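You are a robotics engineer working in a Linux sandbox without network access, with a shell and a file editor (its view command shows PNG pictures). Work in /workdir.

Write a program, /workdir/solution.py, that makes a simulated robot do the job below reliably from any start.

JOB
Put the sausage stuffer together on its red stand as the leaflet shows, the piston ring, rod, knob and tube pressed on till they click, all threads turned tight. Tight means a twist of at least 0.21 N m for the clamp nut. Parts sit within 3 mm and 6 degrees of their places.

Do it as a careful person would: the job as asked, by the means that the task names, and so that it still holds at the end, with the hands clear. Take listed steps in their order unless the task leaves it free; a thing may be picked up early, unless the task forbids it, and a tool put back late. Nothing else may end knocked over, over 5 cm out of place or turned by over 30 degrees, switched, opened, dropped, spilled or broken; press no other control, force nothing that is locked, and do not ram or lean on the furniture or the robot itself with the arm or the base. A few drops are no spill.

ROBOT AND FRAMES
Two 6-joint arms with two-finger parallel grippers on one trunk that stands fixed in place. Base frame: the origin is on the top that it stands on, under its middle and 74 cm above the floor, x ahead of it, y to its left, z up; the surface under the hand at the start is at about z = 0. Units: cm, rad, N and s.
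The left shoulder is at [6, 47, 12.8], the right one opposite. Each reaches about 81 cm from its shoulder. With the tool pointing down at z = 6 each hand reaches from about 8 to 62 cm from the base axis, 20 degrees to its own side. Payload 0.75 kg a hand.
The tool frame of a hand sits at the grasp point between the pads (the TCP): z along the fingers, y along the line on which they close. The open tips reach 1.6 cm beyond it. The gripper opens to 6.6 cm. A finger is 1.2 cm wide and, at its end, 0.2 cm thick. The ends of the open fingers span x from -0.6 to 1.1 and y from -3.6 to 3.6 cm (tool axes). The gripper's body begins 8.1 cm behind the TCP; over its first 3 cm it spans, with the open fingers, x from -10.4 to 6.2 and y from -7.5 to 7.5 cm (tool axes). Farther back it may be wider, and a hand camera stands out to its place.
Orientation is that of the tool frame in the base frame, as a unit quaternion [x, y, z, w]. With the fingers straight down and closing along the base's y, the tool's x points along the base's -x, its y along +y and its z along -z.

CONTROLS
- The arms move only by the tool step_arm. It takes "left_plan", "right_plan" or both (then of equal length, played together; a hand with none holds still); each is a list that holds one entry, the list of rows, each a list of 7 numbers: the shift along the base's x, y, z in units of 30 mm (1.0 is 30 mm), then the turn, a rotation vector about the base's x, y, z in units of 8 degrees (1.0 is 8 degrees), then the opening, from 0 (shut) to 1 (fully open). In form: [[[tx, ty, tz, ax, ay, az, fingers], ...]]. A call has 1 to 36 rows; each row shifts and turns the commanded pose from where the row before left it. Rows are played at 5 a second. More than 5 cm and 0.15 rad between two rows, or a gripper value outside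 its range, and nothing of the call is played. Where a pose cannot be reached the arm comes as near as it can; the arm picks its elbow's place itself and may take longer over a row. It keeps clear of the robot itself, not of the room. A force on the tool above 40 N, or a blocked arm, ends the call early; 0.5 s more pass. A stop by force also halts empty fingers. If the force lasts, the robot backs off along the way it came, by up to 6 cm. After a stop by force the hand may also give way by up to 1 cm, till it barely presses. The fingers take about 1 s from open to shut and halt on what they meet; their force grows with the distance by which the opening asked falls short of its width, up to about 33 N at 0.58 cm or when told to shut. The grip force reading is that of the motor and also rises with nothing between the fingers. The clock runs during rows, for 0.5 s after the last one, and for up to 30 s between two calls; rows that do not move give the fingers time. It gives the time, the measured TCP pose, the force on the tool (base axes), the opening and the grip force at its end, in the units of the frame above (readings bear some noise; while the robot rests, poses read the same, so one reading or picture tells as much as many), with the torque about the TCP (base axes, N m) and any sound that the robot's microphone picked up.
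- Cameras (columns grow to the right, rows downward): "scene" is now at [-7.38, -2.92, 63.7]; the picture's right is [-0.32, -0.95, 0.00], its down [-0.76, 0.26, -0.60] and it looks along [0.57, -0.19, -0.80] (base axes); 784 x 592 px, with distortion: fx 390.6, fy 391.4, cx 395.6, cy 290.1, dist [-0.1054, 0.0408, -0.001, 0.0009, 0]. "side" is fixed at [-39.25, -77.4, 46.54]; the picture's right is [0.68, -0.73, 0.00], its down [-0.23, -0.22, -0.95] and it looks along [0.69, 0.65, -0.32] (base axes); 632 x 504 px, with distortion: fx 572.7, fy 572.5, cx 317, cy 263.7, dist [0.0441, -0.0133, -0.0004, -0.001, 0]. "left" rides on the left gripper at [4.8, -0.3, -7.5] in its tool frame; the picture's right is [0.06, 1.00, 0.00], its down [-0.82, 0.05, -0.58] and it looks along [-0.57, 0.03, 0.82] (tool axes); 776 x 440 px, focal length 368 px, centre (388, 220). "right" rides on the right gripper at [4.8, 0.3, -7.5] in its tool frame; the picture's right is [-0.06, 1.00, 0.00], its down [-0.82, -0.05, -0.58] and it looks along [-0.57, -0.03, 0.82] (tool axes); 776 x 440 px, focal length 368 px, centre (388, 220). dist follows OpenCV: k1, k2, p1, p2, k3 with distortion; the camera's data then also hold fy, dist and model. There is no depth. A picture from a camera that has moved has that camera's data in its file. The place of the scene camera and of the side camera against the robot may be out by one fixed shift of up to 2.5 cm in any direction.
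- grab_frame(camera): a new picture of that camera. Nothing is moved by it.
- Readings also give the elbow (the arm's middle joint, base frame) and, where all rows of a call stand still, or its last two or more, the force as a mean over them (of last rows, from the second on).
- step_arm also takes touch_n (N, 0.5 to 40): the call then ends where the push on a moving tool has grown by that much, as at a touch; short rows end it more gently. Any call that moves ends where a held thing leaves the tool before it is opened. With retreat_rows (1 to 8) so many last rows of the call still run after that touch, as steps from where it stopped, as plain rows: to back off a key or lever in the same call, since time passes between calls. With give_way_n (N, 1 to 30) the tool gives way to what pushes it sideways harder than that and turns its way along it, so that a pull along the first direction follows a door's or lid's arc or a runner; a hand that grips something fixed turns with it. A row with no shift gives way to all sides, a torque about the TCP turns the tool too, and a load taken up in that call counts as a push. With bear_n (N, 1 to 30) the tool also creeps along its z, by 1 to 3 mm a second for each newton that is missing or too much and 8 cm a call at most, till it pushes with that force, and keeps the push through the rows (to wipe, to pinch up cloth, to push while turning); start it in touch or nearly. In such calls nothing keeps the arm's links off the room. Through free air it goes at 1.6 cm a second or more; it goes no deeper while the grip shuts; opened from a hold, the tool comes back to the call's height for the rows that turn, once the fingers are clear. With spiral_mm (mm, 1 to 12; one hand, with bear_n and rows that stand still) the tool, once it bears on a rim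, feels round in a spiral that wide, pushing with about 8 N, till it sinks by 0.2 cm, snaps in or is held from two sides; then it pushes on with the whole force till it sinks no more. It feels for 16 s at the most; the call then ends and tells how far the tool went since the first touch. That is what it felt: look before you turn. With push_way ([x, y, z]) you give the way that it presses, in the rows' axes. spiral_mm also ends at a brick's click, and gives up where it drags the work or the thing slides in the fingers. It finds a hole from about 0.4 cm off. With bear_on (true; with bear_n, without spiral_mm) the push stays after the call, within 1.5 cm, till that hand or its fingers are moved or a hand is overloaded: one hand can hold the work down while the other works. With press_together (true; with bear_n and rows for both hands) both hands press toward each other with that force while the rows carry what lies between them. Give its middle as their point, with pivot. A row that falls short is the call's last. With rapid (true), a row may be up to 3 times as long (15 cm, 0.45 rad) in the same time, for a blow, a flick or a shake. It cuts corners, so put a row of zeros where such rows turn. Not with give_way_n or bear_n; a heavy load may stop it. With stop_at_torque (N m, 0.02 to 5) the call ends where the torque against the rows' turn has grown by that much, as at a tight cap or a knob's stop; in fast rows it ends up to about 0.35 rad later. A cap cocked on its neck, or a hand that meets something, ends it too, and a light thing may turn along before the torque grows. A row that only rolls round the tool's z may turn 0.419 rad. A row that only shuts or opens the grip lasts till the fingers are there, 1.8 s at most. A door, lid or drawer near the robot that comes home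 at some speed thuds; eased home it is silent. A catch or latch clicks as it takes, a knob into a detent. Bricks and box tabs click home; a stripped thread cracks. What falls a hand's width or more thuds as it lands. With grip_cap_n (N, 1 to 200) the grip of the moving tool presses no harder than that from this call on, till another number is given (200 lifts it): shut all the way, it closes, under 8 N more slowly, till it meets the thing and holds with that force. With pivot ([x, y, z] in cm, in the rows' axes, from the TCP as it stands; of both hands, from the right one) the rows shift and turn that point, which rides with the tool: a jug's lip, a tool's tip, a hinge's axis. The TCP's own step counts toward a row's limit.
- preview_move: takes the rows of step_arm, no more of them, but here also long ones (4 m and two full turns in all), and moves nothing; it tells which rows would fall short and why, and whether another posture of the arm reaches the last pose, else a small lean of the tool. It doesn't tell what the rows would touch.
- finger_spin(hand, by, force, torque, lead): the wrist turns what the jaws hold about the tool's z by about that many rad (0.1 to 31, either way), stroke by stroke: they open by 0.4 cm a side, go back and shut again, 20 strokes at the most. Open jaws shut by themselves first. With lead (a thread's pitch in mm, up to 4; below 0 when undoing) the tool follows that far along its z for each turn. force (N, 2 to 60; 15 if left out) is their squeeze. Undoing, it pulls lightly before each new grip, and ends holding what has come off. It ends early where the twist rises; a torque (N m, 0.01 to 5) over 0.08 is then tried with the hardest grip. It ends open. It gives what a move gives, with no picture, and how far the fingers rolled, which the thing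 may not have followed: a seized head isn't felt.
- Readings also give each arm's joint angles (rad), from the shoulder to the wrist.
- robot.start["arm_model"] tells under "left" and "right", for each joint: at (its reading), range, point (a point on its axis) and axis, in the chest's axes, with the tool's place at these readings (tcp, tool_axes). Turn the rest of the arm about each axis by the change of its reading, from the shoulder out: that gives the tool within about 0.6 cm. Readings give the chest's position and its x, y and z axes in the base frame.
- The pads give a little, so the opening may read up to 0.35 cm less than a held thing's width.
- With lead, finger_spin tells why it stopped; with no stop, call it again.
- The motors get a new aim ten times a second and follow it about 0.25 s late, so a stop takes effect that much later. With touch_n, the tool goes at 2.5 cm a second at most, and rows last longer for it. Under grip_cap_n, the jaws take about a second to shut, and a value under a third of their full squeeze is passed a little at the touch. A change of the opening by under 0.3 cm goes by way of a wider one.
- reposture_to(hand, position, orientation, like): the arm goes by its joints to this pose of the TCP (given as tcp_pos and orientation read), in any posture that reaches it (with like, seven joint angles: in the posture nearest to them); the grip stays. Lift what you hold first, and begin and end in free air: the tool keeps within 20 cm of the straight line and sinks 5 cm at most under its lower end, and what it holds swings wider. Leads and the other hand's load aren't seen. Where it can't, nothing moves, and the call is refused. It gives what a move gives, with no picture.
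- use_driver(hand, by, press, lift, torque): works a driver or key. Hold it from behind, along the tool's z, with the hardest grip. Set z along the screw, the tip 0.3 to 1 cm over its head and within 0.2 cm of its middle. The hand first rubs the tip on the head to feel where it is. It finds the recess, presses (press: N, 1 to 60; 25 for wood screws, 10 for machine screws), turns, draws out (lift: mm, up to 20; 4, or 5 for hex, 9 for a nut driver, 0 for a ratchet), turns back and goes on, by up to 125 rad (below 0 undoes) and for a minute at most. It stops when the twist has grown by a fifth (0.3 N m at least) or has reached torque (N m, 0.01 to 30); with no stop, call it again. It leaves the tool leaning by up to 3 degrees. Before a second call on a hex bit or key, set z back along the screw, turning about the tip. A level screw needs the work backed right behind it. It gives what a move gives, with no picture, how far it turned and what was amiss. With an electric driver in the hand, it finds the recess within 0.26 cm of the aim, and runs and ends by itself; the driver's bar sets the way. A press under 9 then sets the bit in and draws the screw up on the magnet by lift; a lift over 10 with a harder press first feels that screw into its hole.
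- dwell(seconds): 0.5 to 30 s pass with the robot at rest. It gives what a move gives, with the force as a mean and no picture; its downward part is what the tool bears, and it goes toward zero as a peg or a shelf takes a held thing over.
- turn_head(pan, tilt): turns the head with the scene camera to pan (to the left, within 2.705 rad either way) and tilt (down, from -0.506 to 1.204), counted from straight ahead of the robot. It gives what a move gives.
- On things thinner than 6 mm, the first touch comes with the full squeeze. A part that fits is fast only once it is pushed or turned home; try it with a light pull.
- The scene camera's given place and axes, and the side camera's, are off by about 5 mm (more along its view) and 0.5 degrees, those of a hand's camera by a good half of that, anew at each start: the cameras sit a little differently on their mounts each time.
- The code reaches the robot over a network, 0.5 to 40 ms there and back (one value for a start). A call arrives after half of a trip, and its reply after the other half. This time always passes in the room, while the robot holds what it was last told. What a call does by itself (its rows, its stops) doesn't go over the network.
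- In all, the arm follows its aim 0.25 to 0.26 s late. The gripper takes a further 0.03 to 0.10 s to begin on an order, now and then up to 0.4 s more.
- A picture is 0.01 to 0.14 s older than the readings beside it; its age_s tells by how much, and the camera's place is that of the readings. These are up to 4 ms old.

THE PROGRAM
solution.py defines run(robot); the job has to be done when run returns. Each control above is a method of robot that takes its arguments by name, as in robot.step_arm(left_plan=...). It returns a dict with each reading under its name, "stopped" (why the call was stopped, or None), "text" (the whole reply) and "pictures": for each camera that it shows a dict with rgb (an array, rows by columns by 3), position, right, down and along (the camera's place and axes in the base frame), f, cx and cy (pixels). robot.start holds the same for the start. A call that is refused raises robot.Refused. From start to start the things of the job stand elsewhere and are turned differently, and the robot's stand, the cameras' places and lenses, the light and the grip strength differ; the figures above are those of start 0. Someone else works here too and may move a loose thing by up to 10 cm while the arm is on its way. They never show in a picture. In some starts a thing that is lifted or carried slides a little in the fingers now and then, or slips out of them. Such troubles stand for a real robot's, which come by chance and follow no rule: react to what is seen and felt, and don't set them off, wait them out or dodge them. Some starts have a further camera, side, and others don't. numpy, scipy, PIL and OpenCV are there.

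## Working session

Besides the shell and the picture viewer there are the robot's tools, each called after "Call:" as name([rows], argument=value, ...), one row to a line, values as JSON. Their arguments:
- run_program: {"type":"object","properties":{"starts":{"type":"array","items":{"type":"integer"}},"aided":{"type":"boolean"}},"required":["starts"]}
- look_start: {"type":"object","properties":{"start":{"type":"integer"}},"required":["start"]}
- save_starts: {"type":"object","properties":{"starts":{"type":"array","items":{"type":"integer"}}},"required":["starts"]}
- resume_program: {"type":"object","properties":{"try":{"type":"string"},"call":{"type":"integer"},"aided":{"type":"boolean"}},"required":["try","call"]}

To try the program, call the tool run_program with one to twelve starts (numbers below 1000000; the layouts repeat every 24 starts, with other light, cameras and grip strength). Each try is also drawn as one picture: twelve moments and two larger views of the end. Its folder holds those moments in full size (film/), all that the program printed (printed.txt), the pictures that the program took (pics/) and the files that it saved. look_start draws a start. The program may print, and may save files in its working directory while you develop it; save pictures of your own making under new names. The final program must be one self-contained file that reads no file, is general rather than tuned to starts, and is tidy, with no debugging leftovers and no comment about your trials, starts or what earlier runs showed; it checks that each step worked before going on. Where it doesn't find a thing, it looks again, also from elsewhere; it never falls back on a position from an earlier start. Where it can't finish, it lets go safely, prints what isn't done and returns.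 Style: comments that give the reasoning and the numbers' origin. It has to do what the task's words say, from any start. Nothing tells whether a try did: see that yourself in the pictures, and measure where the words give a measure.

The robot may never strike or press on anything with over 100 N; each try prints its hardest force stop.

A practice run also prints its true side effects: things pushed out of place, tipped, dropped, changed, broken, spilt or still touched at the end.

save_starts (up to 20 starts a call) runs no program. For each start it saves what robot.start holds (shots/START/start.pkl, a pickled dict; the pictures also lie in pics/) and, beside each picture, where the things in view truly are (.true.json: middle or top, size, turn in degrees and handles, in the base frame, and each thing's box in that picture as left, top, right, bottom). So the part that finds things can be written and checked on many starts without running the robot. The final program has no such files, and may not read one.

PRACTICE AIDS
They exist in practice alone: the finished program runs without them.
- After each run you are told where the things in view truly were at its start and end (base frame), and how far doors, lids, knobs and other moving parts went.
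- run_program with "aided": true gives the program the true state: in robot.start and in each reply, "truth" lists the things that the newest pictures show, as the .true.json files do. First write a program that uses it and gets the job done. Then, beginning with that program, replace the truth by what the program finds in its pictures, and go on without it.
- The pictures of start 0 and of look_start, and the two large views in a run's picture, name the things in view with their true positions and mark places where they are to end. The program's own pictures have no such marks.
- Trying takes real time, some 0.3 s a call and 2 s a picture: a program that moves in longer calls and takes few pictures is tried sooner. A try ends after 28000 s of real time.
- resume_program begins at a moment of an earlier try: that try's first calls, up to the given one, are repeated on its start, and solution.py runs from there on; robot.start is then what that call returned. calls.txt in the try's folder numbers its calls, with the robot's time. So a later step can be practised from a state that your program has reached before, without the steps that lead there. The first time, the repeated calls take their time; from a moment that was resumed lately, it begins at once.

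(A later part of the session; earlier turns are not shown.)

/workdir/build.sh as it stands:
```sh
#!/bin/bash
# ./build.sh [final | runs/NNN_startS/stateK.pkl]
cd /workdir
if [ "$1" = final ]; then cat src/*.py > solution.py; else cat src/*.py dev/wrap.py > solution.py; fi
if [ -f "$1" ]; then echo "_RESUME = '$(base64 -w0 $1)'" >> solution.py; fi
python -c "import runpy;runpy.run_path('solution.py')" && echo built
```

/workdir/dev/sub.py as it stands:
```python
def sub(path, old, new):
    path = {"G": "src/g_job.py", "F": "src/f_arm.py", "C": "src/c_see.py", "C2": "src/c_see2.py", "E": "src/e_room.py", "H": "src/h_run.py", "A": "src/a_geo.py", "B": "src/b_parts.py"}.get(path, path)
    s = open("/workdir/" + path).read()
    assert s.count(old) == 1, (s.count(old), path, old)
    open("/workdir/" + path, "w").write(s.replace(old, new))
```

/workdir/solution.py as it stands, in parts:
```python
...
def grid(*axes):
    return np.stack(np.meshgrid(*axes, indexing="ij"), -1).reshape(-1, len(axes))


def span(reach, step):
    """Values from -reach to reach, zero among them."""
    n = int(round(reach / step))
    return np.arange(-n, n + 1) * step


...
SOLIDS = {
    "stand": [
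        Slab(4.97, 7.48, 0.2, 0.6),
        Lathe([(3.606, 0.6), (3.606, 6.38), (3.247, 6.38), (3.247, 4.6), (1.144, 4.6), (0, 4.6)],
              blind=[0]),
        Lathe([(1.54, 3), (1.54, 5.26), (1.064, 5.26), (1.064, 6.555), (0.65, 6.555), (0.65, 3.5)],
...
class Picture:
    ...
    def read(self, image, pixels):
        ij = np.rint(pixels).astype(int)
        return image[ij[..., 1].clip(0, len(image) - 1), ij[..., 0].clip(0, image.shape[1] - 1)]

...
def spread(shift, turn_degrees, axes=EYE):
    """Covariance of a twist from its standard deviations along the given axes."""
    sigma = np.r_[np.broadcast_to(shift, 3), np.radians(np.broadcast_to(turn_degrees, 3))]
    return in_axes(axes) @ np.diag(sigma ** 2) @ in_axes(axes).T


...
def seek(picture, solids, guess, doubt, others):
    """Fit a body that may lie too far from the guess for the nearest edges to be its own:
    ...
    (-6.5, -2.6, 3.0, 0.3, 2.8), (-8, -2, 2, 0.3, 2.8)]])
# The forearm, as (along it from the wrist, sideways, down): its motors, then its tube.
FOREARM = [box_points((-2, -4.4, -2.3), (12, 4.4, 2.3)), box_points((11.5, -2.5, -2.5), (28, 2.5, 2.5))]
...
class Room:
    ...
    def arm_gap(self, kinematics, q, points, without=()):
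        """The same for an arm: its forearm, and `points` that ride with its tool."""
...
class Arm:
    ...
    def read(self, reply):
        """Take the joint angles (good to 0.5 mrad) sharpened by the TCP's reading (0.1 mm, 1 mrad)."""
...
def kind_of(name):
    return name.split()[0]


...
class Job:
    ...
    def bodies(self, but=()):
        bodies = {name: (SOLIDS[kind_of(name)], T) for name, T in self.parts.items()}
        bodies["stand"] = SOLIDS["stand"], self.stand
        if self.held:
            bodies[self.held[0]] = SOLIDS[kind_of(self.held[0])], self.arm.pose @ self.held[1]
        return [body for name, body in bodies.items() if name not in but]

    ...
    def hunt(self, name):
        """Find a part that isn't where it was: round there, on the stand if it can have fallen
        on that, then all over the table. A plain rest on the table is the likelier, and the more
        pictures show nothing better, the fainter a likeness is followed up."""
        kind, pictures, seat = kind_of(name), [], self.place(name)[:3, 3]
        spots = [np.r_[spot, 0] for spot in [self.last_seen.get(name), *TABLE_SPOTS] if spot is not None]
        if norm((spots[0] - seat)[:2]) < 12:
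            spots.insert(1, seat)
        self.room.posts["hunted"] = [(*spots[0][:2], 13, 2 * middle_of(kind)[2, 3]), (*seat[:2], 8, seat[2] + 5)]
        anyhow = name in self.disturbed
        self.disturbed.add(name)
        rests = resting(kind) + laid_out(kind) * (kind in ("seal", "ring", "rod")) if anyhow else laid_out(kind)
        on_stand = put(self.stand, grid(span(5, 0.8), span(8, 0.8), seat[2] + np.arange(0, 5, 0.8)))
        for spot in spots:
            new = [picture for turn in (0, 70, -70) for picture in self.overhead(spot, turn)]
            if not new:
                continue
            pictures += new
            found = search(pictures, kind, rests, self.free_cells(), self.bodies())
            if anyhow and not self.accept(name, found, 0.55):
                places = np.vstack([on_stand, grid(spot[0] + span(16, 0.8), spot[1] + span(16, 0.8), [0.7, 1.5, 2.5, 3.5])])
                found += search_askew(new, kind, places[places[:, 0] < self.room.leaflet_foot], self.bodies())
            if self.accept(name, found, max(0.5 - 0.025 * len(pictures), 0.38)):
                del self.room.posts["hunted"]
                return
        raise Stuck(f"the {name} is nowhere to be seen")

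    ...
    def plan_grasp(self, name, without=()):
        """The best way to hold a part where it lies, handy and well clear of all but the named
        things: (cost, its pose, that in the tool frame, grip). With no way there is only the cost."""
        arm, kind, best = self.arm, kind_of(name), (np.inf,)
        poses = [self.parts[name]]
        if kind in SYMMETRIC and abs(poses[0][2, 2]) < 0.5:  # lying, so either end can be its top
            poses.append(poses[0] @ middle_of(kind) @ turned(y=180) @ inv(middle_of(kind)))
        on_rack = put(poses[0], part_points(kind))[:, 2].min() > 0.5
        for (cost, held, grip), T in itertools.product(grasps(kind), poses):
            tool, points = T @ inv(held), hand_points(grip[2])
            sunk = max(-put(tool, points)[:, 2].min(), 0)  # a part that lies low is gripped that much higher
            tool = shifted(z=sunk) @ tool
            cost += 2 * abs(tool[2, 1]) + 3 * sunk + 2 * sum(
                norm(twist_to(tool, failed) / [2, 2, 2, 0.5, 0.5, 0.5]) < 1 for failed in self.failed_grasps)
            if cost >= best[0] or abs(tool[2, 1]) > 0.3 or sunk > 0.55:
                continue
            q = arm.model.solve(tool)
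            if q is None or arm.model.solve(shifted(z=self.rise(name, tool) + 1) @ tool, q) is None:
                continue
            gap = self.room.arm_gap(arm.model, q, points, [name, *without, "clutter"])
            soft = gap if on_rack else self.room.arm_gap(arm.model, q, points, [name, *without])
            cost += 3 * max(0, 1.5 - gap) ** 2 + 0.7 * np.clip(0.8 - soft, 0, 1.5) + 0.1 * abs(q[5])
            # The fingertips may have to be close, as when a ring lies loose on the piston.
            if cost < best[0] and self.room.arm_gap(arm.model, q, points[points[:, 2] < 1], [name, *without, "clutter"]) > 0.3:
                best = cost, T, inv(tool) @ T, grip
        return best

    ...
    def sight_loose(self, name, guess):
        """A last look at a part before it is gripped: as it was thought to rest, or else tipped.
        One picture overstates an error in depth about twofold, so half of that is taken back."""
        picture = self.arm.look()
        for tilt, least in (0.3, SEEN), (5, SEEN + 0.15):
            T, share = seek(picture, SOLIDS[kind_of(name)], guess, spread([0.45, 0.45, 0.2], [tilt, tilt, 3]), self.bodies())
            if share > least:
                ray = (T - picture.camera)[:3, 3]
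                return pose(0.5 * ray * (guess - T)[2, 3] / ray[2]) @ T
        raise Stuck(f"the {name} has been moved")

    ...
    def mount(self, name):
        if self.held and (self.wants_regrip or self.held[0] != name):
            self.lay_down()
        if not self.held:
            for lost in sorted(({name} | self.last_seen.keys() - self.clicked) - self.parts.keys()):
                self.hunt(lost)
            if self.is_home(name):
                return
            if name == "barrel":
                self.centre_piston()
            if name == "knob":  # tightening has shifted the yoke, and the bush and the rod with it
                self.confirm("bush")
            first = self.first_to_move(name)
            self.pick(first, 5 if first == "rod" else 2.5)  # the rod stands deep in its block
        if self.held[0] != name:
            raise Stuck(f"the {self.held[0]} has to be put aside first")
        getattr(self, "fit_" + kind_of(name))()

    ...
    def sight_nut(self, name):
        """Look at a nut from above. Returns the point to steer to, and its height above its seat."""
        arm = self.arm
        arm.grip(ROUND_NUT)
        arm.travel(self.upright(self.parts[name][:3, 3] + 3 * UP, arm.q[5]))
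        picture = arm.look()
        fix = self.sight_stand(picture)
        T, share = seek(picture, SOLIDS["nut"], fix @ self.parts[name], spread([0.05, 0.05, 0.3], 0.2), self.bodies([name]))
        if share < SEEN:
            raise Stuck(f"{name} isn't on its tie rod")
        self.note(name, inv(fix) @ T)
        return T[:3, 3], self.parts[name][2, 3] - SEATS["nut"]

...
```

```bash
cd /workdir; python - <<'EOF'
exec(open('/workdir/dev/sub.py').read())
sub("G",'''                places = np.vstack([on_stand, grid(spot[0] + span(16, 0.8), spot[1] + span(16, 0.8), [0.7, 1.5, 2.5, 3.5])])
''','''                places = np.vstack([on_stand, spot * [1, 1, 0] + around])
''')
sub("G",'''        for spot in spots:
            new = [picture''','''        around = grid(span(16, 0.8), span(16, 0.8), [0.7, 1.5, 2.5, 3.5])
        for spot in spots:
            new = [picture''')
sub("G",'''            if cost < best[0] and self.room.arm_gap(arm.model, q, points[points[:, 2] < 1], [name, *without, "clutter"]) > 0.3:
''','''            but_tips = points[points[:, 2] < 1]
            if cost < best[0] and self.room.arm_gap(arm.model, q, but_tips, [name, *without, "clutter"]) > 0.3:
''')
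sub("G",'''            T, share = seek(picture, SOLIDS[kind_of(name)], guess, spread([0.45, 0.45, 0.2], [tilt, tilt, 3]), self.bodies())
''','''            doubt = spread([0.45, 0.45, 0.2], [tilt, tilt, 3])
            T, share = seek(picture, SOLIDS[kind_of(name)], guess, doubt, self.bodies())
''')
sub("G",'''        T, share = seek(picture, SOLIDS["nut"], fix @ self.parts[name], spread([0.05, 0.05, 0.3], 0.2), self.bodies([name]))
''','''        T, share = seek(picture, SOLIDS["nut"], fix @ self.parts[name],
                        spread([0.05, 0.05, 0.3], 0.2), self.bodies([name]))
''')
sub("G",'''            for lost in sorted(({name} | self.last_seen.keys() - self.clicked) - self.parts.keys()):
''','''            # A neighbour that went astray while it was put aside would be an unseen obstacle.
            for lost in sorted(({name} | (self.last_seen.keys() - self.clicked)) - self.parts.keys()):
''')
sub("E",'''# The forearm, as (along it from the wrist, sideways, down): its motors, then its tube.''','''# The forearm, as (along it from the wrist, sideways, down): its motors, then its tube. The tube
# gets 0.8 cm more than it measures, since the calibration places the hand better than the elbow.''')
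EOF
./build.sh final; awk 'length>120 {print FILENAME": "FNR": "length}' solution.py; grep -n -i -E "(#|\"\"\").*(trial|start [0-9]|starts|earlier run|runs showed|debug|layout)" solution.py; grep -n "open(\|print(\|import " solution.py; python -m pyflakes solution.py 2>/dev/null; wc -l solution.py; sed -n '/^def grid/,/^$/p;/^def span/,/^$/p' solution.py
```

```text
built
11:import heapq
12:import itertools
14:import cv2
15:import numpy as np
457:def footprint(kind, T):
522:        answers = np.array([cv2.filter2D(like, -1, footprint(kind, turned(z=h) @ rest)) for h in headings])
1886:                print(f"{' '.join((step, *args))}: {trouble}")
1908:    print("Not done: " + ", ".join(map(" ".join, left)) if left else "The stuffer is together.")
1908 solution.py
def grid(*axes):
    return np.stack(np.meshgrid(*axes, indexing="ij"), -1).reshape(-1, len(axes))

def span(reach, step):
    """Values from -reach to reach, zero among them."""
    n = int(round(reach / step))
    return np.arange(-n, n + 1) * step
```

Call:
run_program(starts=[192,193,194,195,196,197,198,199,200,201,202,203])

```text
start 192: the program ran to its end; ended at 657 s after 437 calls; force stops 0; side effects: none; picture: runs/038_start192/film.png
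truly, at the start (base frame, cm): base seal middle [31.4, -47.0, 2.0], turned 89.0 degrees; stuffer barrel middle [42.1, -4.0, 6.3], turned -154.0 degrees; piston middle [14.8, -3.5, 1.7], turned 92.0 degrees; yoke bar middle [20.2, -33.0, 0.6], turned -20.0 degrees; guide bush middle [20.3, -24.4, 1.0], turned 6.0 degrees; piston ring middle [40.7, -47.3, 2.1], turned 89.0 degrees; push rod middle [48.2, -47.5, 8.3], turned 89.0 degrees; clamp nut middle [30.0, -8.6, 0.8], turned -50.0 degrees; clamp nut middle [36.0, 5.9, 0.8], turned 88.0 degrees; palm knob middle [26.8, -16.4, 1.7], turned 33.0 degrees; stuffing tube middle [43.2, -35.6, 1.2], turned -60.0 degrees; walnut base middle [32.4, 41.7, 5.7], turned -90.0 degrees; candle middle [29.9, 67.0, 4.4], turned 90.0 degrees; candle middle [36.9, 67.0, 4.4], turned 90.0 degrees; candle cup middle [45.4, 34.2, 1.6], turned 90.0 degrees; antler tine middle [28.2, 73.9, 5.3], turned 0.0 degrees
truly, at the end (base frame, cm): base seal middle [36.0, -20.8, 4.9], turned 143.0 degrees; stuffer barrel middle [35.9, -20.8, 11.3], turned -133.0 degrees; piston middle [35.9, -20.7, 6.8], turned 73.0 degrees; yoke bar middle [35.9, -20.8, 18.2], turned 90.0 degrees; guide bush middle [35.9, -20.7, 18.7], turned -11.0 degrees; piston ring middle [35.9, -20.7, 6.4], turned -167.0 degrees; push rod middle [35.9, -20.7, 14.4], turned 142.0 degrees; clamp nut middle [35.9, -15.4, 19.6], turned -165.0 degrees; clamp nut middle [35.9, -26.2, 19.6], turned 103.0 degrees; palm knob middle [35.9, -20.7, 22.4], turned -74.0 degrees; stuffing tube middle [25.6, -20.8, 3.0], turned -90.0 degrees; walnut base middle [32.4, 41.7, 5.7], turned -90.0 degrees; candle middle [29.9, 67.0, 4.4], turned 90.0 degrees; candle middle [36.9, 67.0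, 4.4], turned 90.0 degrees; candle cup middle [45.4, 34.2, 1.6], turned 90.0 degrees; antler tine middle [28.2, 73.9, 5.3], turned 0.0 degrees
The stuffer is together.

start 193: the program ran to its end; ended at 700 s after 471 calls; force stops 0; side effects: none; picture: runs/038_start193/film.png
truly, at the start (base frame, cm): base seal middle [25.3, -38.9, 2.0], turned 80.0 degrees; stuffer barrel middle [26.0, 7.0, 6.3], turned 93.0 degrees; piston middle [37.9, -1.6, 1.7], turned 129.0 degrees; yoke bar middle [16.8, -29.7, 0.6], turned -175.0 degrees; guide bush middle [21.3, -3.0, 1.0], turned 137.0 degrees; piston ring middle [34.4, -40.5, 2.1], turned 80.0 degrees; push rod middle [41.8, -41.7, 8.3], turned 80.0 degrees; clamp nut middle [42.5, -13.4, 0.8], turned -70.0 degrees; clamp nut middle [19.1, -21.3, 0.8], turned 147.0 degrees; palm knob middle [9.1, -10.3, 1.7], turned 99.0 degrees; stuffing tube middle [40.4, -28.2, 1.2], turned -58.0 degrees; walnut base middle [27.4, 46.7, 5.7], turned -90.0 degrees; parts rest middle [32.9, -40.2, 1.9], turned -10.0 degrees; candle cup middle [40.4, 39.2, 1.6], turned 90.0 degrees; leaflet middle [57.3, 46.7, 13.3], turned -90.0 degrees; candle middle [31.9, 72.0, 4.4], turned 90.0 degrees
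truly, at the end (base frame, cm): base seal middle [30.9, -15.8, 4.9], turned 111.0 degrees; stuffer barrel middle [30.9, -15.8, 11.3], turned 131.0 degrees; piston middle [30.8, -15.8, 6.8], turned 129.0 degrees; yoke bar middle [30.8, -15.8, 18.2], turned -90.0 degrees; guide bush middle [30.8, -15.8, 18.7], turned 114.0 degrees; piston ring middle [30.8, -15.8, 6.4], turned 107.0 degrees; push rod middle [30.8, -15.8, 14.4], turned 120.0 degrees; clamp nut middle [30.9, -10.4, 19.6], turned -151.0 degrees; clamp nut middle [30.9, -21.2, 19.6], turned -178.0 degrees; palm knob middle [30.8, -15.8, 22.4], turned 60.0 degrees; stuffing tube middle [20.6, -15.8, 3.0], turned -90.0 degrees; walnut base middle [27.4, 46.7, 5.7], turned -90.0 degrees; parts rest middle [32.9, -40.2, 1.9], turned -10.0 degrees; candle cup middle [40.4, 39.2, 1.6], turned 90.0 degrees; leaflet middle [57.3, 46.7, 13.3], turned -90.0 degrees; candle middle [31.9, 72.0, 4.4], turned 90.0 degrees
The stuffer is together.

start 194: the program ran to its end; ended at 672 s after 462 calls; force stops 0; side effects: none; picture: runs/038_start194/film.png
truly, at the start (base frame, cm): base seal middle [29.7, -47.0, 2.0], turned 101.0 degrees; stuffer barrel middle [33.5, -5.9, 6.3], turned -142.0 degrees; piston middle [14.6, -13.9, 1.7], turned -32.0 degrees; yoke bar middle [13.1, -31.0, 0.6], turned 174.0 degrees; guide bush middle [20.8, 6.0, 1.0], turned -68.0 degrees; piston ring middle [38.8, -45.3, 2.1], turned 101.0 degrees; push rod middle [46.2, -43.9, 8.3], turned 101.0 degrees; clamp nut middle [30.7, 5.8, 0.8], turned 114.0 degrees; clamp nut middle [45.5, -9.8, 0.8], turned 123.0 degrees; palm knob middle [46.8, -22.5, 1.7], turned 12.0 degrees; stuffing tube middle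 [44.7, -31.9, 1.2], turned -65.0 degrees; walnut base middle [32.4, 41.7, 5.7], turned -90.0 degrees; candle middle [29.9, 67.0, 4.4], turned 90.0 degrees; candle middle [36.9, 67.0, 4.4], turned 90.0 degrees; candle cup middle [45.4, 34.2, 1.6], turned 90.0 degrees; candle middle [43.9, 67.0, 4.4], turned 90.0 degrees
truly, at the end (base frame, cm): base seal middle [35.9, -20.7, 4.9], turned 156.0 degrees; stuffer barrel middle [35.9, -20.8, 11.3], turned -151.0 degrees; piston middle [35.8, -20.8, 6.8], turned -53.0 degrees; yoke bar middle [35.8, -20.7, 18.2], turned -90.0 degrees; guide bush middle [35.8, -20.8, 18.7], turned -99.0 degrees; piston ring middle [35.8, -20.8, 6.4], turned -176.0 degrees; push rod middle [35.8, -20.8, 14.4], turned 151.0 degrees; clamp nut middle [35.9, -15.4, 19.6], turned -6.0 degrees; clamp nut middle [35.9, -26.2, 19.6], turned 163.0 degrees; palm knob middle [35.8, -20.8, 22.4], turned 23.0 degrees; stuffing tube middle [25.6, -20.8, 3.0], turned -90.0 degrees; walnut base middle [32.4, 41.7, 5.7], turned -90.0 degrees; candle middle [29.9, 67.0, 4.4], turned 90.0 degrees; candle middle [36.9, 67.0, 4.4], turned 90.0 degrees; candle cup middle [45.4, 34.2, 1.6], turned 90.0 degrees; candle middle [43.9, 67.0, 4.4], turned 90.0 degrees
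The stuffer is together.

start 195: the program ran to its end; ended at 718 s after 485 calls; force stops 0; side effects: none; picture: runs/038_start195/film.png
truly, at the start (base frame, cm): base seal middle [21.7, -44.4, 2.0], turned 69.0 degrees; stuffer barrel middle [16.4, -0.4, 6.3], turned 85.0 degrees; piston middle [25.4, 5.0, 1.7], turned 17.0 degrees; yoke bar middle [22.5, -13.0, 0.6], turned 24.0 degrees; guide bush middle [46.5, -21.5, 1.0], turned 8.0 degrees; piston ring middle [30.4, -47.7, 2.1], turned 69.0 degrees; push rod middle [37.4, -50.3, 8.3], turned 69.0 degrees; clamp nut middle [35.1, -5.3, 0.8], turned 51.0 degrees; clamp nut middle [37.8, 1.7, 0.8], turned 122.0 degrees; palm knob middle [19.5, -25.8, 1.7], turned 14.0 degrees; stuffing tube middle [39.7, -33.4, 1.2], turned -98.0 degrees; walnut base middle [32.4, 41.7, 5.7], turned -90.0 degrees; candle middle [29.9, 67.0, 4.4], turned 90.0 degrees; candle middle [36.9, 67.0, 4.4], turned 90.0 degrees; candle cup middle [45.4, 34.2, 1.6], turned 90.0 degrees; candle middle [43.9, 67.0, 4.4], turned 90.0 degrees
truly, at the end (base frame, cm): base seal middle [35.9, -20.7, 4.8], turned 107.0 degrees; stuffer barrel middle [35.9, -20.7, 11.3], turned 77.0 degrees; piston middle [35.9, -20.7, 6.8], turned 29.0 degrees; yoke bar middle [35.9, -20.7, 18.2], turned 90.0 degrees; guide bush middle [35.8, -20.7, 18.7], turned 23.0 degrees; piston ring middle [35.9, -20.7, 6.4], turned 111.0 degrees; push rod middle [35.9, -20.7, 14.4], turned 120.0 degrees; clamp nut middle [35.9, -15.4, 19.6], turned -50.0 degrees; clamp nut middle [35.9, -26.2, 19.6], turned 109.0 degrees; palm knob middle [35.9, -20.7, 22.4], turned -1.0 degrees; stuffing tube middle [25.6, -20.8, 3.0], turned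 -90.0 degrees; walnut base middle [32.4, 41.7, 5.7], turned -90.0 degrees; candle middle [29.9, 67.0, 4.4], turned 90.0 degrees; candle middle [36.9, 67.0, 4.4], turned 90.0 degrees; candle cup middle [45.4, 34.2, 1.6], turned 90.0 degrees; candle middle [43.9, 67.0, 4.4], turned 90.0 degrees
mount piston: the piston has been moved
mount tube: the tube needs another grip
The stuffer is together.

start 196: the program ran to its end; ended at 852 s after 583 calls; force stops 0; side effects: none; picture: runs/038_start196/film.png
truly, at the start (base frame, cm): base seal middle [25.7, -48.0, 2.0], turned 95.0 degrees; stuffer barrel middle [47.1, -3.8, 6.3], turned -58.0 degrees; piston middle [23.5, -15.3, 1.7], turned 135.0 degrees; yoke bar middle [34.2, -3.8, 0.6], turned -179.0 degrees; guide bush middle [31.0, 5.5, 1.0], turned 179.0 degrees; piston ring middle [34.9, -47.2, 2.1], turned 95.0 degrees; push rod middle [42.4, -46.6, 8.3], turned 95.0 degrees; clamp nut middle [22.1, -5.5, 0.8], turned -170.0 degrees; clamp nut middle [45.2, 5.3, 0.8], turned -2.0 degrees; palm knob middle [24.1, -29.2, 1.7], turned -109.0 degrees; stuffing tube middle [36.7, -36.4, 1.2], turned -84.0 degrees; walnut base middle [32.4, 41.7, 5.7], turned -90.0 degrees; parts rest middle [33.4, -47.3, 1.9], turned 5.0 degrees; leaflet middle [62.3, 41.7, 13.3], turned -90.0 degrees; candle cup middle [45.4, 34.2, 1.6], turned 90.0 degrees; candle middle [36.9, 67.0, 4.4], turned 90.0 degrees
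truly, at the end (base frame, cm): base seal middle [35.9, -20.8, 4.9], turned 153.0 degrees; stuffer barrel middle [35.9, -20.7, 11.3], turned -35.0 degrees; piston middle [35.9, -20.8, 6.8], turned 132.0 degrees; yoke bar middle [35.8, -20.7, 18.2], turned -90.0 degrees; guide bush middle [35.9, -20.8, 18.7], turned 161.0 degrees; piston ring middle [35.9, -20.8, 6.4], turned -74.0 degrees; push rod middle [35.9, -20.8, 14.4], turned 148.0 degrees; clamp nut middle [35.9, -26.2, 19.6], turned 168.0 degrees; clamp nut middle [35.9, -15.4, 19.6], turned -79.0 degrees; palm knob middle [35.9, -20.8, 22.4], turned -127.0 degrees; stuffing tube middle [25.6, -20.8, 3.0], turned -90.0 degrees; walnut base middle [32.4, 41.7, 5.7], turned -90.0 degrees; parts rest middle [33.4, -47.3, 1.9], turned 5.0 degrees; leaflet middle [62.3, 41.7, 13.3], turned -90.0 degrees; candle cup middle [45.4, 34.2, 1.6], turned 90.0 degrees; candle middle [36.9, 67.0, 4.4], turned 90.0 degrees
mount ring: the ring doesn't go in
mount ring: the ring doesn't go in
mount barrel: there is nothing between the fingers
The stuffer is together.

start 197: the program ran to its end; ended at 638 s after 440 calls; force stops 0; side effects: none; picture: runs/038_start197/film.png
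truly, at the start (base frame, cm): base seal middle [20.5, -39.8, 2.0], turned 73.0 degrees; stuffer barrel middle [38.4, 4.1, 6.3], turned 70.0 degrees; piston middle [15.3, -7.2, 1.7], turned -50.0 degrees; yoke bar middle [15.4, -18.9, 0.6], turned 176.0 degrees; guide bush middle [27.6, -4.8, 1.0], turned -76.0 degrees; piston ring middle [29.4, -42.5, 2.1], turned 73.0 degrees; push rod middle [36.6, -44.8, 8.3], turned 73.0 degrees; clamp nut middle [37.4, -5.8, 0.8], turned 47.0 degrees; clamp nut middle [16.5, 0.5, 0.8], turned -117.0 degrees; palm knob middle [20.9, -26.7, 1.7], turned 124.0 degrees; stuffing tube middle [31.6, -28.4, 1.2], turned -88.0 degrees; walnut base middle [27.4, 46.7, 5.7], turned -90.0 degrees; candle cup middle [40.4, 39.2, 1.6], turned 90.0 degrees; leaflet middle [57.3, 46.7, 13.3], turned -90.0 degrees; parts rest middle [28.0, -42.1, 1.9], turned -17.0 degrees; candle middle [31.9, 72.0, 4.4], turned 90.0 degrees
truly, at the end (base frame, cm): base seal middle [30.9, -15.7, 4.9], turned 111.0 degrees; stuffer barrel middle [30.9, -15.8, 11.3], turned 75.0 degrees; piston middle [30.8, -15.8, 6.8], turned -68.0 degrees; yoke bar middle [30.9, -15.8, 18.2], turned -90.0 degrees; guide bush middle [30.8, -15.7, 18.7], turned -103.0 degrees; piston ring middle [30.8, -15.8, 6.4], turned 115.0 degrees; push rod middle [30.8, -15.8, 14.4], turned 121.0 degrees; clamp nut middle [30.9, -10.4, 19.6], turned -44.0 degrees; clamp nut middle [30.9, -21.2, 19.6], turned -116.0 degrees; palm knob middle [30.8, -15.8, 22.4], turned -173.0 degrees; stuffing tube middle [20.6, -15.8, 3.0], turned -90.0 degrees; walnut base middle [27.4, 46.7, 5.7], turned -90.0 degrees; candle cup middle [40.4, 39.2, 1.6], turned 90.0 degrees; leaflet middle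 [57.3, 46.7, 13.3], turned -90.0 degrees; parts rest middle [28.0, -42.1, 1.9], turned -17.0 degrees; candle middle [31.9, 72.0, 4.4], turned 90.0 degrees
The stuffer is together.

start 198: the program ran to its end; ended at 724 s after 499 calls; force stops 0; side effects: none; picture: runs/038_start198/film.png
truly, at the start (base frame, cm): base seal middle [19.2, -40.0, 2.0], turned 87.0 degrees; stuffer barrel middle [46.5, -17.0, 6.3], turned -166.0 degrees; piston middle [11.2, -14.8, 1.7], turned -149.0 degrees; yoke bar middle [26.3, -9.2, 0.6], turned -115.0 degrees; guide bush middle [46.5, 5.4, 1.0], turned 82.0 degrees; piston ring middle [28.5, -40.5, 2.1], turned 87.0 degrees; push rod middle [36.0, -41.0, 8.3], turned 87.0 degrees; clamp nut middle [30.6, -27.5, 0.8], turned -74.0 degrees; clamp nut middle [28.3, 1.8, 0.8], turned 52.0 degrees; palm knob middle [39.0, -3.0, 1.7], turned 8.0 degrees; stuffing tube middle [44.0, -25.9, 1.2], turned -74.0 degrees; walnut base middle [32.4, 46.7, 5.7], turned -90.0 degrees; parts rest middle [27.0, -40.4, 1.9], turned -3.0 degrees; candle cup middle [45.4, 39.2, 1.6], turned 90.0 degrees; candle middle [29.9, 72.0, 4.4], turned 90.0 degrees; candle middle [36.9, 72.0, 4.4], turned 90.0 degrees
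truly, at the end (base frame, cm): base seal middle [35.9, -15.7, 4.9], turned 112.0 degrees; stuffer barrel middle [35.9, -15.7, 11.3], turned -130.0 degrees; piston middle [35.9, -15.7, 6.8], turned -166.0 degrees; yoke bar middle [35.9, -15.7, 18.2], turned -90.0 degrees; guide bush middle [36.0, -15.7, 18.7], turned 97.0 degrees; piston ring middle [35.9, -15.7, 6.4], turned 113.0 degrees; push rod middle [35.9, -15.7, 14.4], turned 123.0 degrees; clamp nut middle [35.9, -10.4, 19.6], turned -91.0 degrees; clamp nut middle [35.9, -21.2, 19.6], turned 92.0 degrees; palm knob middle [35.9, -15.7, 22.4], turned -52.0 degrees; stuffing tube middle [25.6, -15.8, 3.0], turned -90.0 degrees; walnut base middle [32.4, 46.7, 5.7], turned -90.0 degrees; parts rest middle [26.9, -40.5, 1.9], turned -3.0 degrees; candle cup middle [45.4, 39.2, 1.6], turned 90.0 degrees; candle middle [29.9, 72.0, 4.4], turned 90.0 degrees; candle middle [36.9, 72.0, 4.4], turned 90.0 degrees
The stuffer is together.

start 199: the program ran to its end; ended at 754 s after 517 calls; force stops 0; side effects: none; picture: runs/038_start199/film.png
truly, at the start (base frame, cm): base seal middle [23.6, -38.9, 2.0], turned 92.0 degrees; stuffer barrel middle [41.4, 6.4, 6.3], turned -36.0 degrees; piston middle [31.2, 4.5, 1.7], turned -89.0 degrees; yoke bar middle [9.7, -21.1, 0.6], turned -31.0 degrees; guide bush middle [39.5, -3.9, 1.0], turned -174.0 degrees; piston ring middle [32.8, -38.6, 2.1], turned 92.0 degrees; push rod middle [40.3, -38.4, 8.3], turned 92.0 degrees; clamp nut middle [26.8, -3.6, 0.8], turned 71.0 degrees; clamp nut middle [21.2, -23.9, 0.8], turned 142.0 degrees; palm knob middle [40.8, -18.5, 1.7], turned -135.0 degrees; stuffing tube middle [37.9,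 -27.9, 1.2], turned -63.0 degrees; parts rest middle [31.3, -38.6, 1.9], turned 2.0 degrees; walnut base middle [27.4, 46.7, 5.7], turned -90.0 degrees; candle cup middle [40.4, 39.2, 1.6], turned 90.0 degrees; leaflet middle [57.3, 46.7, 13.3], turned -90.0 degrees; candle middle [31.9, 72.0, 4.4], turned 90.0 degrees
truly, at the end (base frame, cm): base seal middle [30.9, -15.7, 4.9], turned 115.0 degrees; stuffer barrel middle [30.9, -15.8, 11.4], turned -30.0 degrees; piston middle [30.9, -15.7, 6.8], turned -77.0 degrees; yoke bar middle [30.9, -15.8, 18.2], turned -90.0 degrees; guide bush middle [30.9, -15.7, 18.7], turned -179.0 degrees; piston ring middle [30.9, -15.7, 6.4], turned 104.0 degrees; push rod middle [30.9, -15.7, 14.4], turned 134.0 degrees; clamp nut middle [30.9, -21.2, 19.6], turned 92.0 degrees; clamp nut middle [30.9, -10.4, 19.6], turned 132.0 degrees; palm knob middle [30.9, -15.7, 22.4], turned -111.0 degrees; stuffing tube middle [20.6, -15.8, 3.0], turned -90.0 degrees; parts rest middle [31.3, -38.7, 1.9], turned 1.0 degrees; walnut base middle [27.4, 46.7, 5.7], turned -90.0 degrees; candle cup middle [40.4, 39.2, 1.6], turned 90.0 degrees; leaflet middle [57.3, 46.7, 13.3], turned -90.0 degrees; candle middle [31.9, 72.0, 4.4], turned 90.0 degrees
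The stuffer is together.

start 200: the program ran to its end; ended at 664 s after 457 calls; force stops 0; side effects: none; picture: runs/038_start200/film.png
truly, at the start (base frame, cm): base seal middle [23.5, -39.6, 2.0], turned 82.0 degrees; stuffer barrel middle [37.7, 5.5, 6.3], turned 154.0 degrees; piston middle [21.0, -24.4, 1.7], turned -8.0 degrees; yoke bar middle [15.8, -7.2, 0.6], turned -138.0 degrees; guide bush middle [29.4, 8.2, 1.0], turned 178.0 degrees; piston ring middle [32.8, -40.8, 2.1], turned 82.0 degrees; push rod middle [40.2, -41.8, 8.3], turned 82.0 degrees; clamp nut middle [27.4, -1.8, 0.8], turned 51.0 degrees; clamp nut middle [23.6, 9.2, 0.8], turned 150.0 degrees; palm knob middle [40.7, -19.8, 1.7], turned 77.0 degrees; stuffing tube middle [33.4, -28.8, 1.2], turned -67.0 degrees; leaflet middle [57.3, 46.7, 13.3], turned -90.0 degrees; candle cup middle [40.4, 39.2, 1.6], turned 90.0 degrees; parts rest middle [31.3, -40.6, 1.9], turned -8.0 degrees; walnut base middle [27.4, 46.7, 5.7], turned -90.0 degrees; candle middle [38.9, 72.0, 4.4], turned 90.0 degrees
truly, at the end (base frame, cm): base seal middle [30.9, -15.8, 4.9], turned 105.0 degrees; stuffer barrel middle [30.9, -15.8, 11.4], turned 156.0 degrees; piston middle [30.8, -15.8, 6.8], turned -12.0 degrees; yoke bar middle [30.9, -15.8, 18.2], turned -90.0 degrees; guide bush middle [30.8, -15.8, 18.7], turned 161.0 degrees; piston ring middle [30.8, -15.8, 6.4], turned 106.0 degrees; push rod middle [30.8, -15.8, 14.4], turned 121.0 degrees; clamp nut middle [30.9, -10.4, 19.6], turned -43.0 degrees; clamp nut middle [30.9, -21.2, 19.6], turned -171.0 degrees; palm knob middle [30.8, -15.7, 22.4], turned 101.0 degrees; stuffing tube middle [20.6,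 -15.8, 3.0], turned -90.0 degrees; leaflet middle [57.3, 46.7, 13.3], turned -90.0 degrees; candle cup middle [40.4, 39.2, 1.6], turned 90.0 degrees; parts rest middle [31.2, -40.7, 1.9], turned -8.0 degrees; walnut base middle [27.4, 46.7, 5.7], turned -90.0 degrees; candle middle [38.9, 72.0, 4.4], turned 90.0 degrees
The stuffer is together.

start 201: the program ran to its end; ended at 638 s after 427 calls; force stops 0; side effects: none; picture: runs/038_start201/film.png
truly, at the start (base frame, cm): base seal middle [10.2, -33.5, 2.0], turned 88.0 degrees; stuffer barrel middle [30.0, 2.9, 6.3], turned -96.0 degrees; piston middle [20.4, -1.5, 1.7], turned 177.0 degrees; yoke bar middle [12.5, -21.6, 0.6], turned 168.0 degrees; guide bush middle [39.1, -5.0, 1.0], turned 68.0 degrees; piston ring middle [19.5, -33.9, 2.1], turned 88.0 degrees; push rod middle [27.0, -34.2, 8.3], turned 88.0 degrees; clamp nut middle [12.4, -8.3, 0.8], turned 118.0 degrees; clamp nut middle [12.7, -14.2, 0.8], turned -51.0 degrees; palm knob middle [23.9, -11.4, 1.7], turned 71.0 degrees; stuffing tube middle [36.8, -27.6, 1.2], turned -53.0 degrees; walnut base middle [27.4, 46.7, 5.7], turned -90.0 degrees; parts rest middle [18.0, -33.8, 1.9], turned -2.0 degrees; candle cup middle [40.4, 39.2, 1.6], turned 90.0 degrees; leaflet middle [57.3, 46.7, 13.3], turned -90.0 degrees; candle middle [31.9, 72.0, 4.4], turned 90.0 degrees
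truly, at the end (base frame, cm): base seal middle [31.0, -15.7, 4.9], turned 66.0 degrees; stuffer barrel middle [30.9, -15.8, 11.3], turned -92.0 degrees; piston middle [30.9, -15.8, 6.8], turned 170.0 degrees; yoke bar middle [30.9, -15.7, 18.2], turned -90.0 degrees; guide bush middle [30.9, -15.8, 18.7], turned 73.0 degrees; piston ring middle [30.9, -15.8, 6.4], turned 110.0 degrees; push rod middle [30.9, -15.8, 14.4], turned 108.0 degrees; clamp nut middle [30.9, -10.4, 19.6], turned 13.0 degrees; clamp nut middle [30.9, -21.2, 19.6], turned -23.0 degrees; palm knob middle [30.9, -15.8, 22.4], turned -99.0 degrees; stuffing tube middle [20.6, -15.8, 3.0], turned -90.0 degrees; walnut base middle [27.4, 46.7, 5.7], turned -90.0 degrees; parts rest middle [18.0, -33.9, 1.9], turned -2.0 degrees; candle cup middle [40.4, 39.2, 1.6], turned 90.0 degrees; leaflet middle [57.3, 46.7, 13.3], turned -90.0 degrees; candle middle [31.9, 72.0, 4.4], turned 90.0 degrees
mount nut 1: the nut 1 has been moved
The stuffer is together.

start 202: the program ran to its end; ended at 868 s after 572 calls; force stops 0; side effects: none; picture: runs/038_start202/film.png
truly, at the start (base frame, cm): base seal middle [30.9, -43.6, 2.0], turned 93.0 degrees; stuffer barrel middle [37.5, 4.6, 6.3], turned 179.0 degrees; piston middle [46.9, 4.6, 1.7], turned 31.0 degrees; yoke bar middle [27.0, -31.5, 0.6], turned -9.0 degrees; guide bush middle [20.3, -20.2, 1.0], turned 171.0 degrees; piston ring middle [40.2, -43.0, 2.1], turned 93.0 degrees; push rod middle [47.7, -42.6, 8.3], turned 93.0 degrees; clamp nut middle [18.6, -12.6, 0.8], turned 112.0 degrees; clamp nut middle [30.4, -6.1, 0.8], turned -166.0 degrees; palm knob middle [12.4, -0.2, 1.7], turned 1.0 degrees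; stuffing tube middle [44.0, -23.0, 1.2], turned -58.0 degrees; walnut base middle [32.4, 46.7, 5.7], turned -90.0 degrees; candle cup middle [45.4, 39.2, 1.6], turned 90.0 degrees; leaflet middle [62.3, 46.7, 13.3], turned -90.0 degrees; parts rest middle [38.7, -43.1, 1.9], turned 3.0 degrees; candle middle [36.9, 72.0, 4.4], turned 90.0 degrees
truly, at the end (base frame, cm): base seal middle [35.9, -15.7, 4.9], turned 133.0 degrees; stuffer barrel middle [35.9, -15.8, 11.4], turned 17.0 degrees; piston middle [35.9, -15.7, 6.8], turned 17.0 degrees; yoke bar middle [35.8, -15.8, 18.2], turned 90.0 degrees; guide bush middle [35.9, -15.7, 18.7], turned 160.0 degrees; piston ring middle [35.9, -15.7, 6.4], turned 107.0 degrees; push rod middle [35.9, -15.7, 14.4], turned 134.0 degrees; clamp nut middle [35.9, -21.2, 19.6], turned 144.0 degrees; clamp nut middle [35.9, -10.4, 19.6], turned 113.0 degrees; palm knob middle [35.9, -15.7, 22.4], turned 19.0 degrees; stuffing tube middle [25.6, -15.8, 3.0], turned -90.0 degrees; walnut base middle [32.4, 46.7, 5.7], turned -90.0 degrees; candle cup middle [45.4, 39.2, 1.6], turned 90.0 degrees; leaflet middle [62.3, 46.7, 13.3], turned -90.0 degrees; parts rest middle [38.7, -43.1, 1.9], turned 3.0 degrees; candle middle [36.9, 72.0, 4.4], turned 90.0 degrees
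mount piston: the barrel has to be put aside first
The stuffer is together.

start 203: the program ran to its end; ended at 844 s after 597 calls; force stops 0; side effects: none; picture: runs/038_start203/film.png
truly, at the start (base frame, cm): base seal middle [26.1, -42.1, 2.0], turned 99.0 degrees; stuffer barrel middle [24.8, -0.8, 6.3], turned -167.0 degrees; piston middle [35.1, 0.8, 1.7], turned -25.0 degrees; yoke bar middle [18.2, -30.6, 0.6], turned -4.0 degrees; guide bush middle [47.3, -1.5, 1.0], turned 161.0 degrees; piston ring middle [35.3, -40.7, 2.1], turned 99.0 degrees; push rod middle [42.8, -39.6, 8.3], turned 99.0 degrees; clamp nut middle [15.6, 10.0, 0.8], turned 125.0 degrees; clamp nut middle [25.3, -17.5, 0.8], turned 38.0 degrees; palm knob middle [46.3, 8.7, 1.7], turned -58.0 degrees; stuffing tube middle [42.8, -27.4, 1.2], turned -36.0 degrees; walnut base middle [32.4, 46.7, 5.7], turned -90.0 degrees; candle cup middle [45.4, 39.2, 1.6], turned 90.0 degrees; parts rest middle [33.9, -40.9, 1.9], turned 9.0 degrees; leaflet middle [62.3, 46.7, 13.3], turned -90.0 degrees; candle middle [36.9, 72.0, 4.4], turned 90.0 degrees
truly, at the end (base frame, cm): base seal middle [35.8, -15.7, 4.9], turned 135.0 degrees; stuffer barrel middle [36.0, -15.7, 11.4], turned -179.0 degrees; piston middle [35.9, -15.8, 6.8], turned -21.0 degrees; yoke bar middle [35.9, -15.8, 18.2], turned 90.0 degrees; guide bush middle [35.9, -15.8, 18.7], turned 108.0 degrees; piston ring middle [35.9, -15.8, 6.4], turned 19.0 degrees; push rod middle [35.9, -15.8, 14.4], turned 133.0 degrees; clamp nut middle [35.9, -21.2, 19.6], turned 153.0 degrees; clamp nut middle [35.9, -10.4, 19.6], turned -144.0 degrees; palm knob middle [35.9, -15.8, 22.4],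 turned -25.0 degrees; stuffing tube middle [25.6, -15.8, 3.0], turned -90.0 degrees; walnut base middle [32.4, 46.7, 5.7], turned -90.0 degrees; candle cup middle [45.4, 39.2, 1.6], turned 90.0 degrees; parts rest middle [33.8, -40.9, 1.9], turned 9.0 degrees; leaflet middle [62.3, 46.7, 13.3], turned -90.0 degrees; candle middle [36.9, 72.0, 4.4], turned 90.0 degrees
mount ring: the ring doesn't go in
mount knob: the knob doesn't click
The stuffer is together.
```

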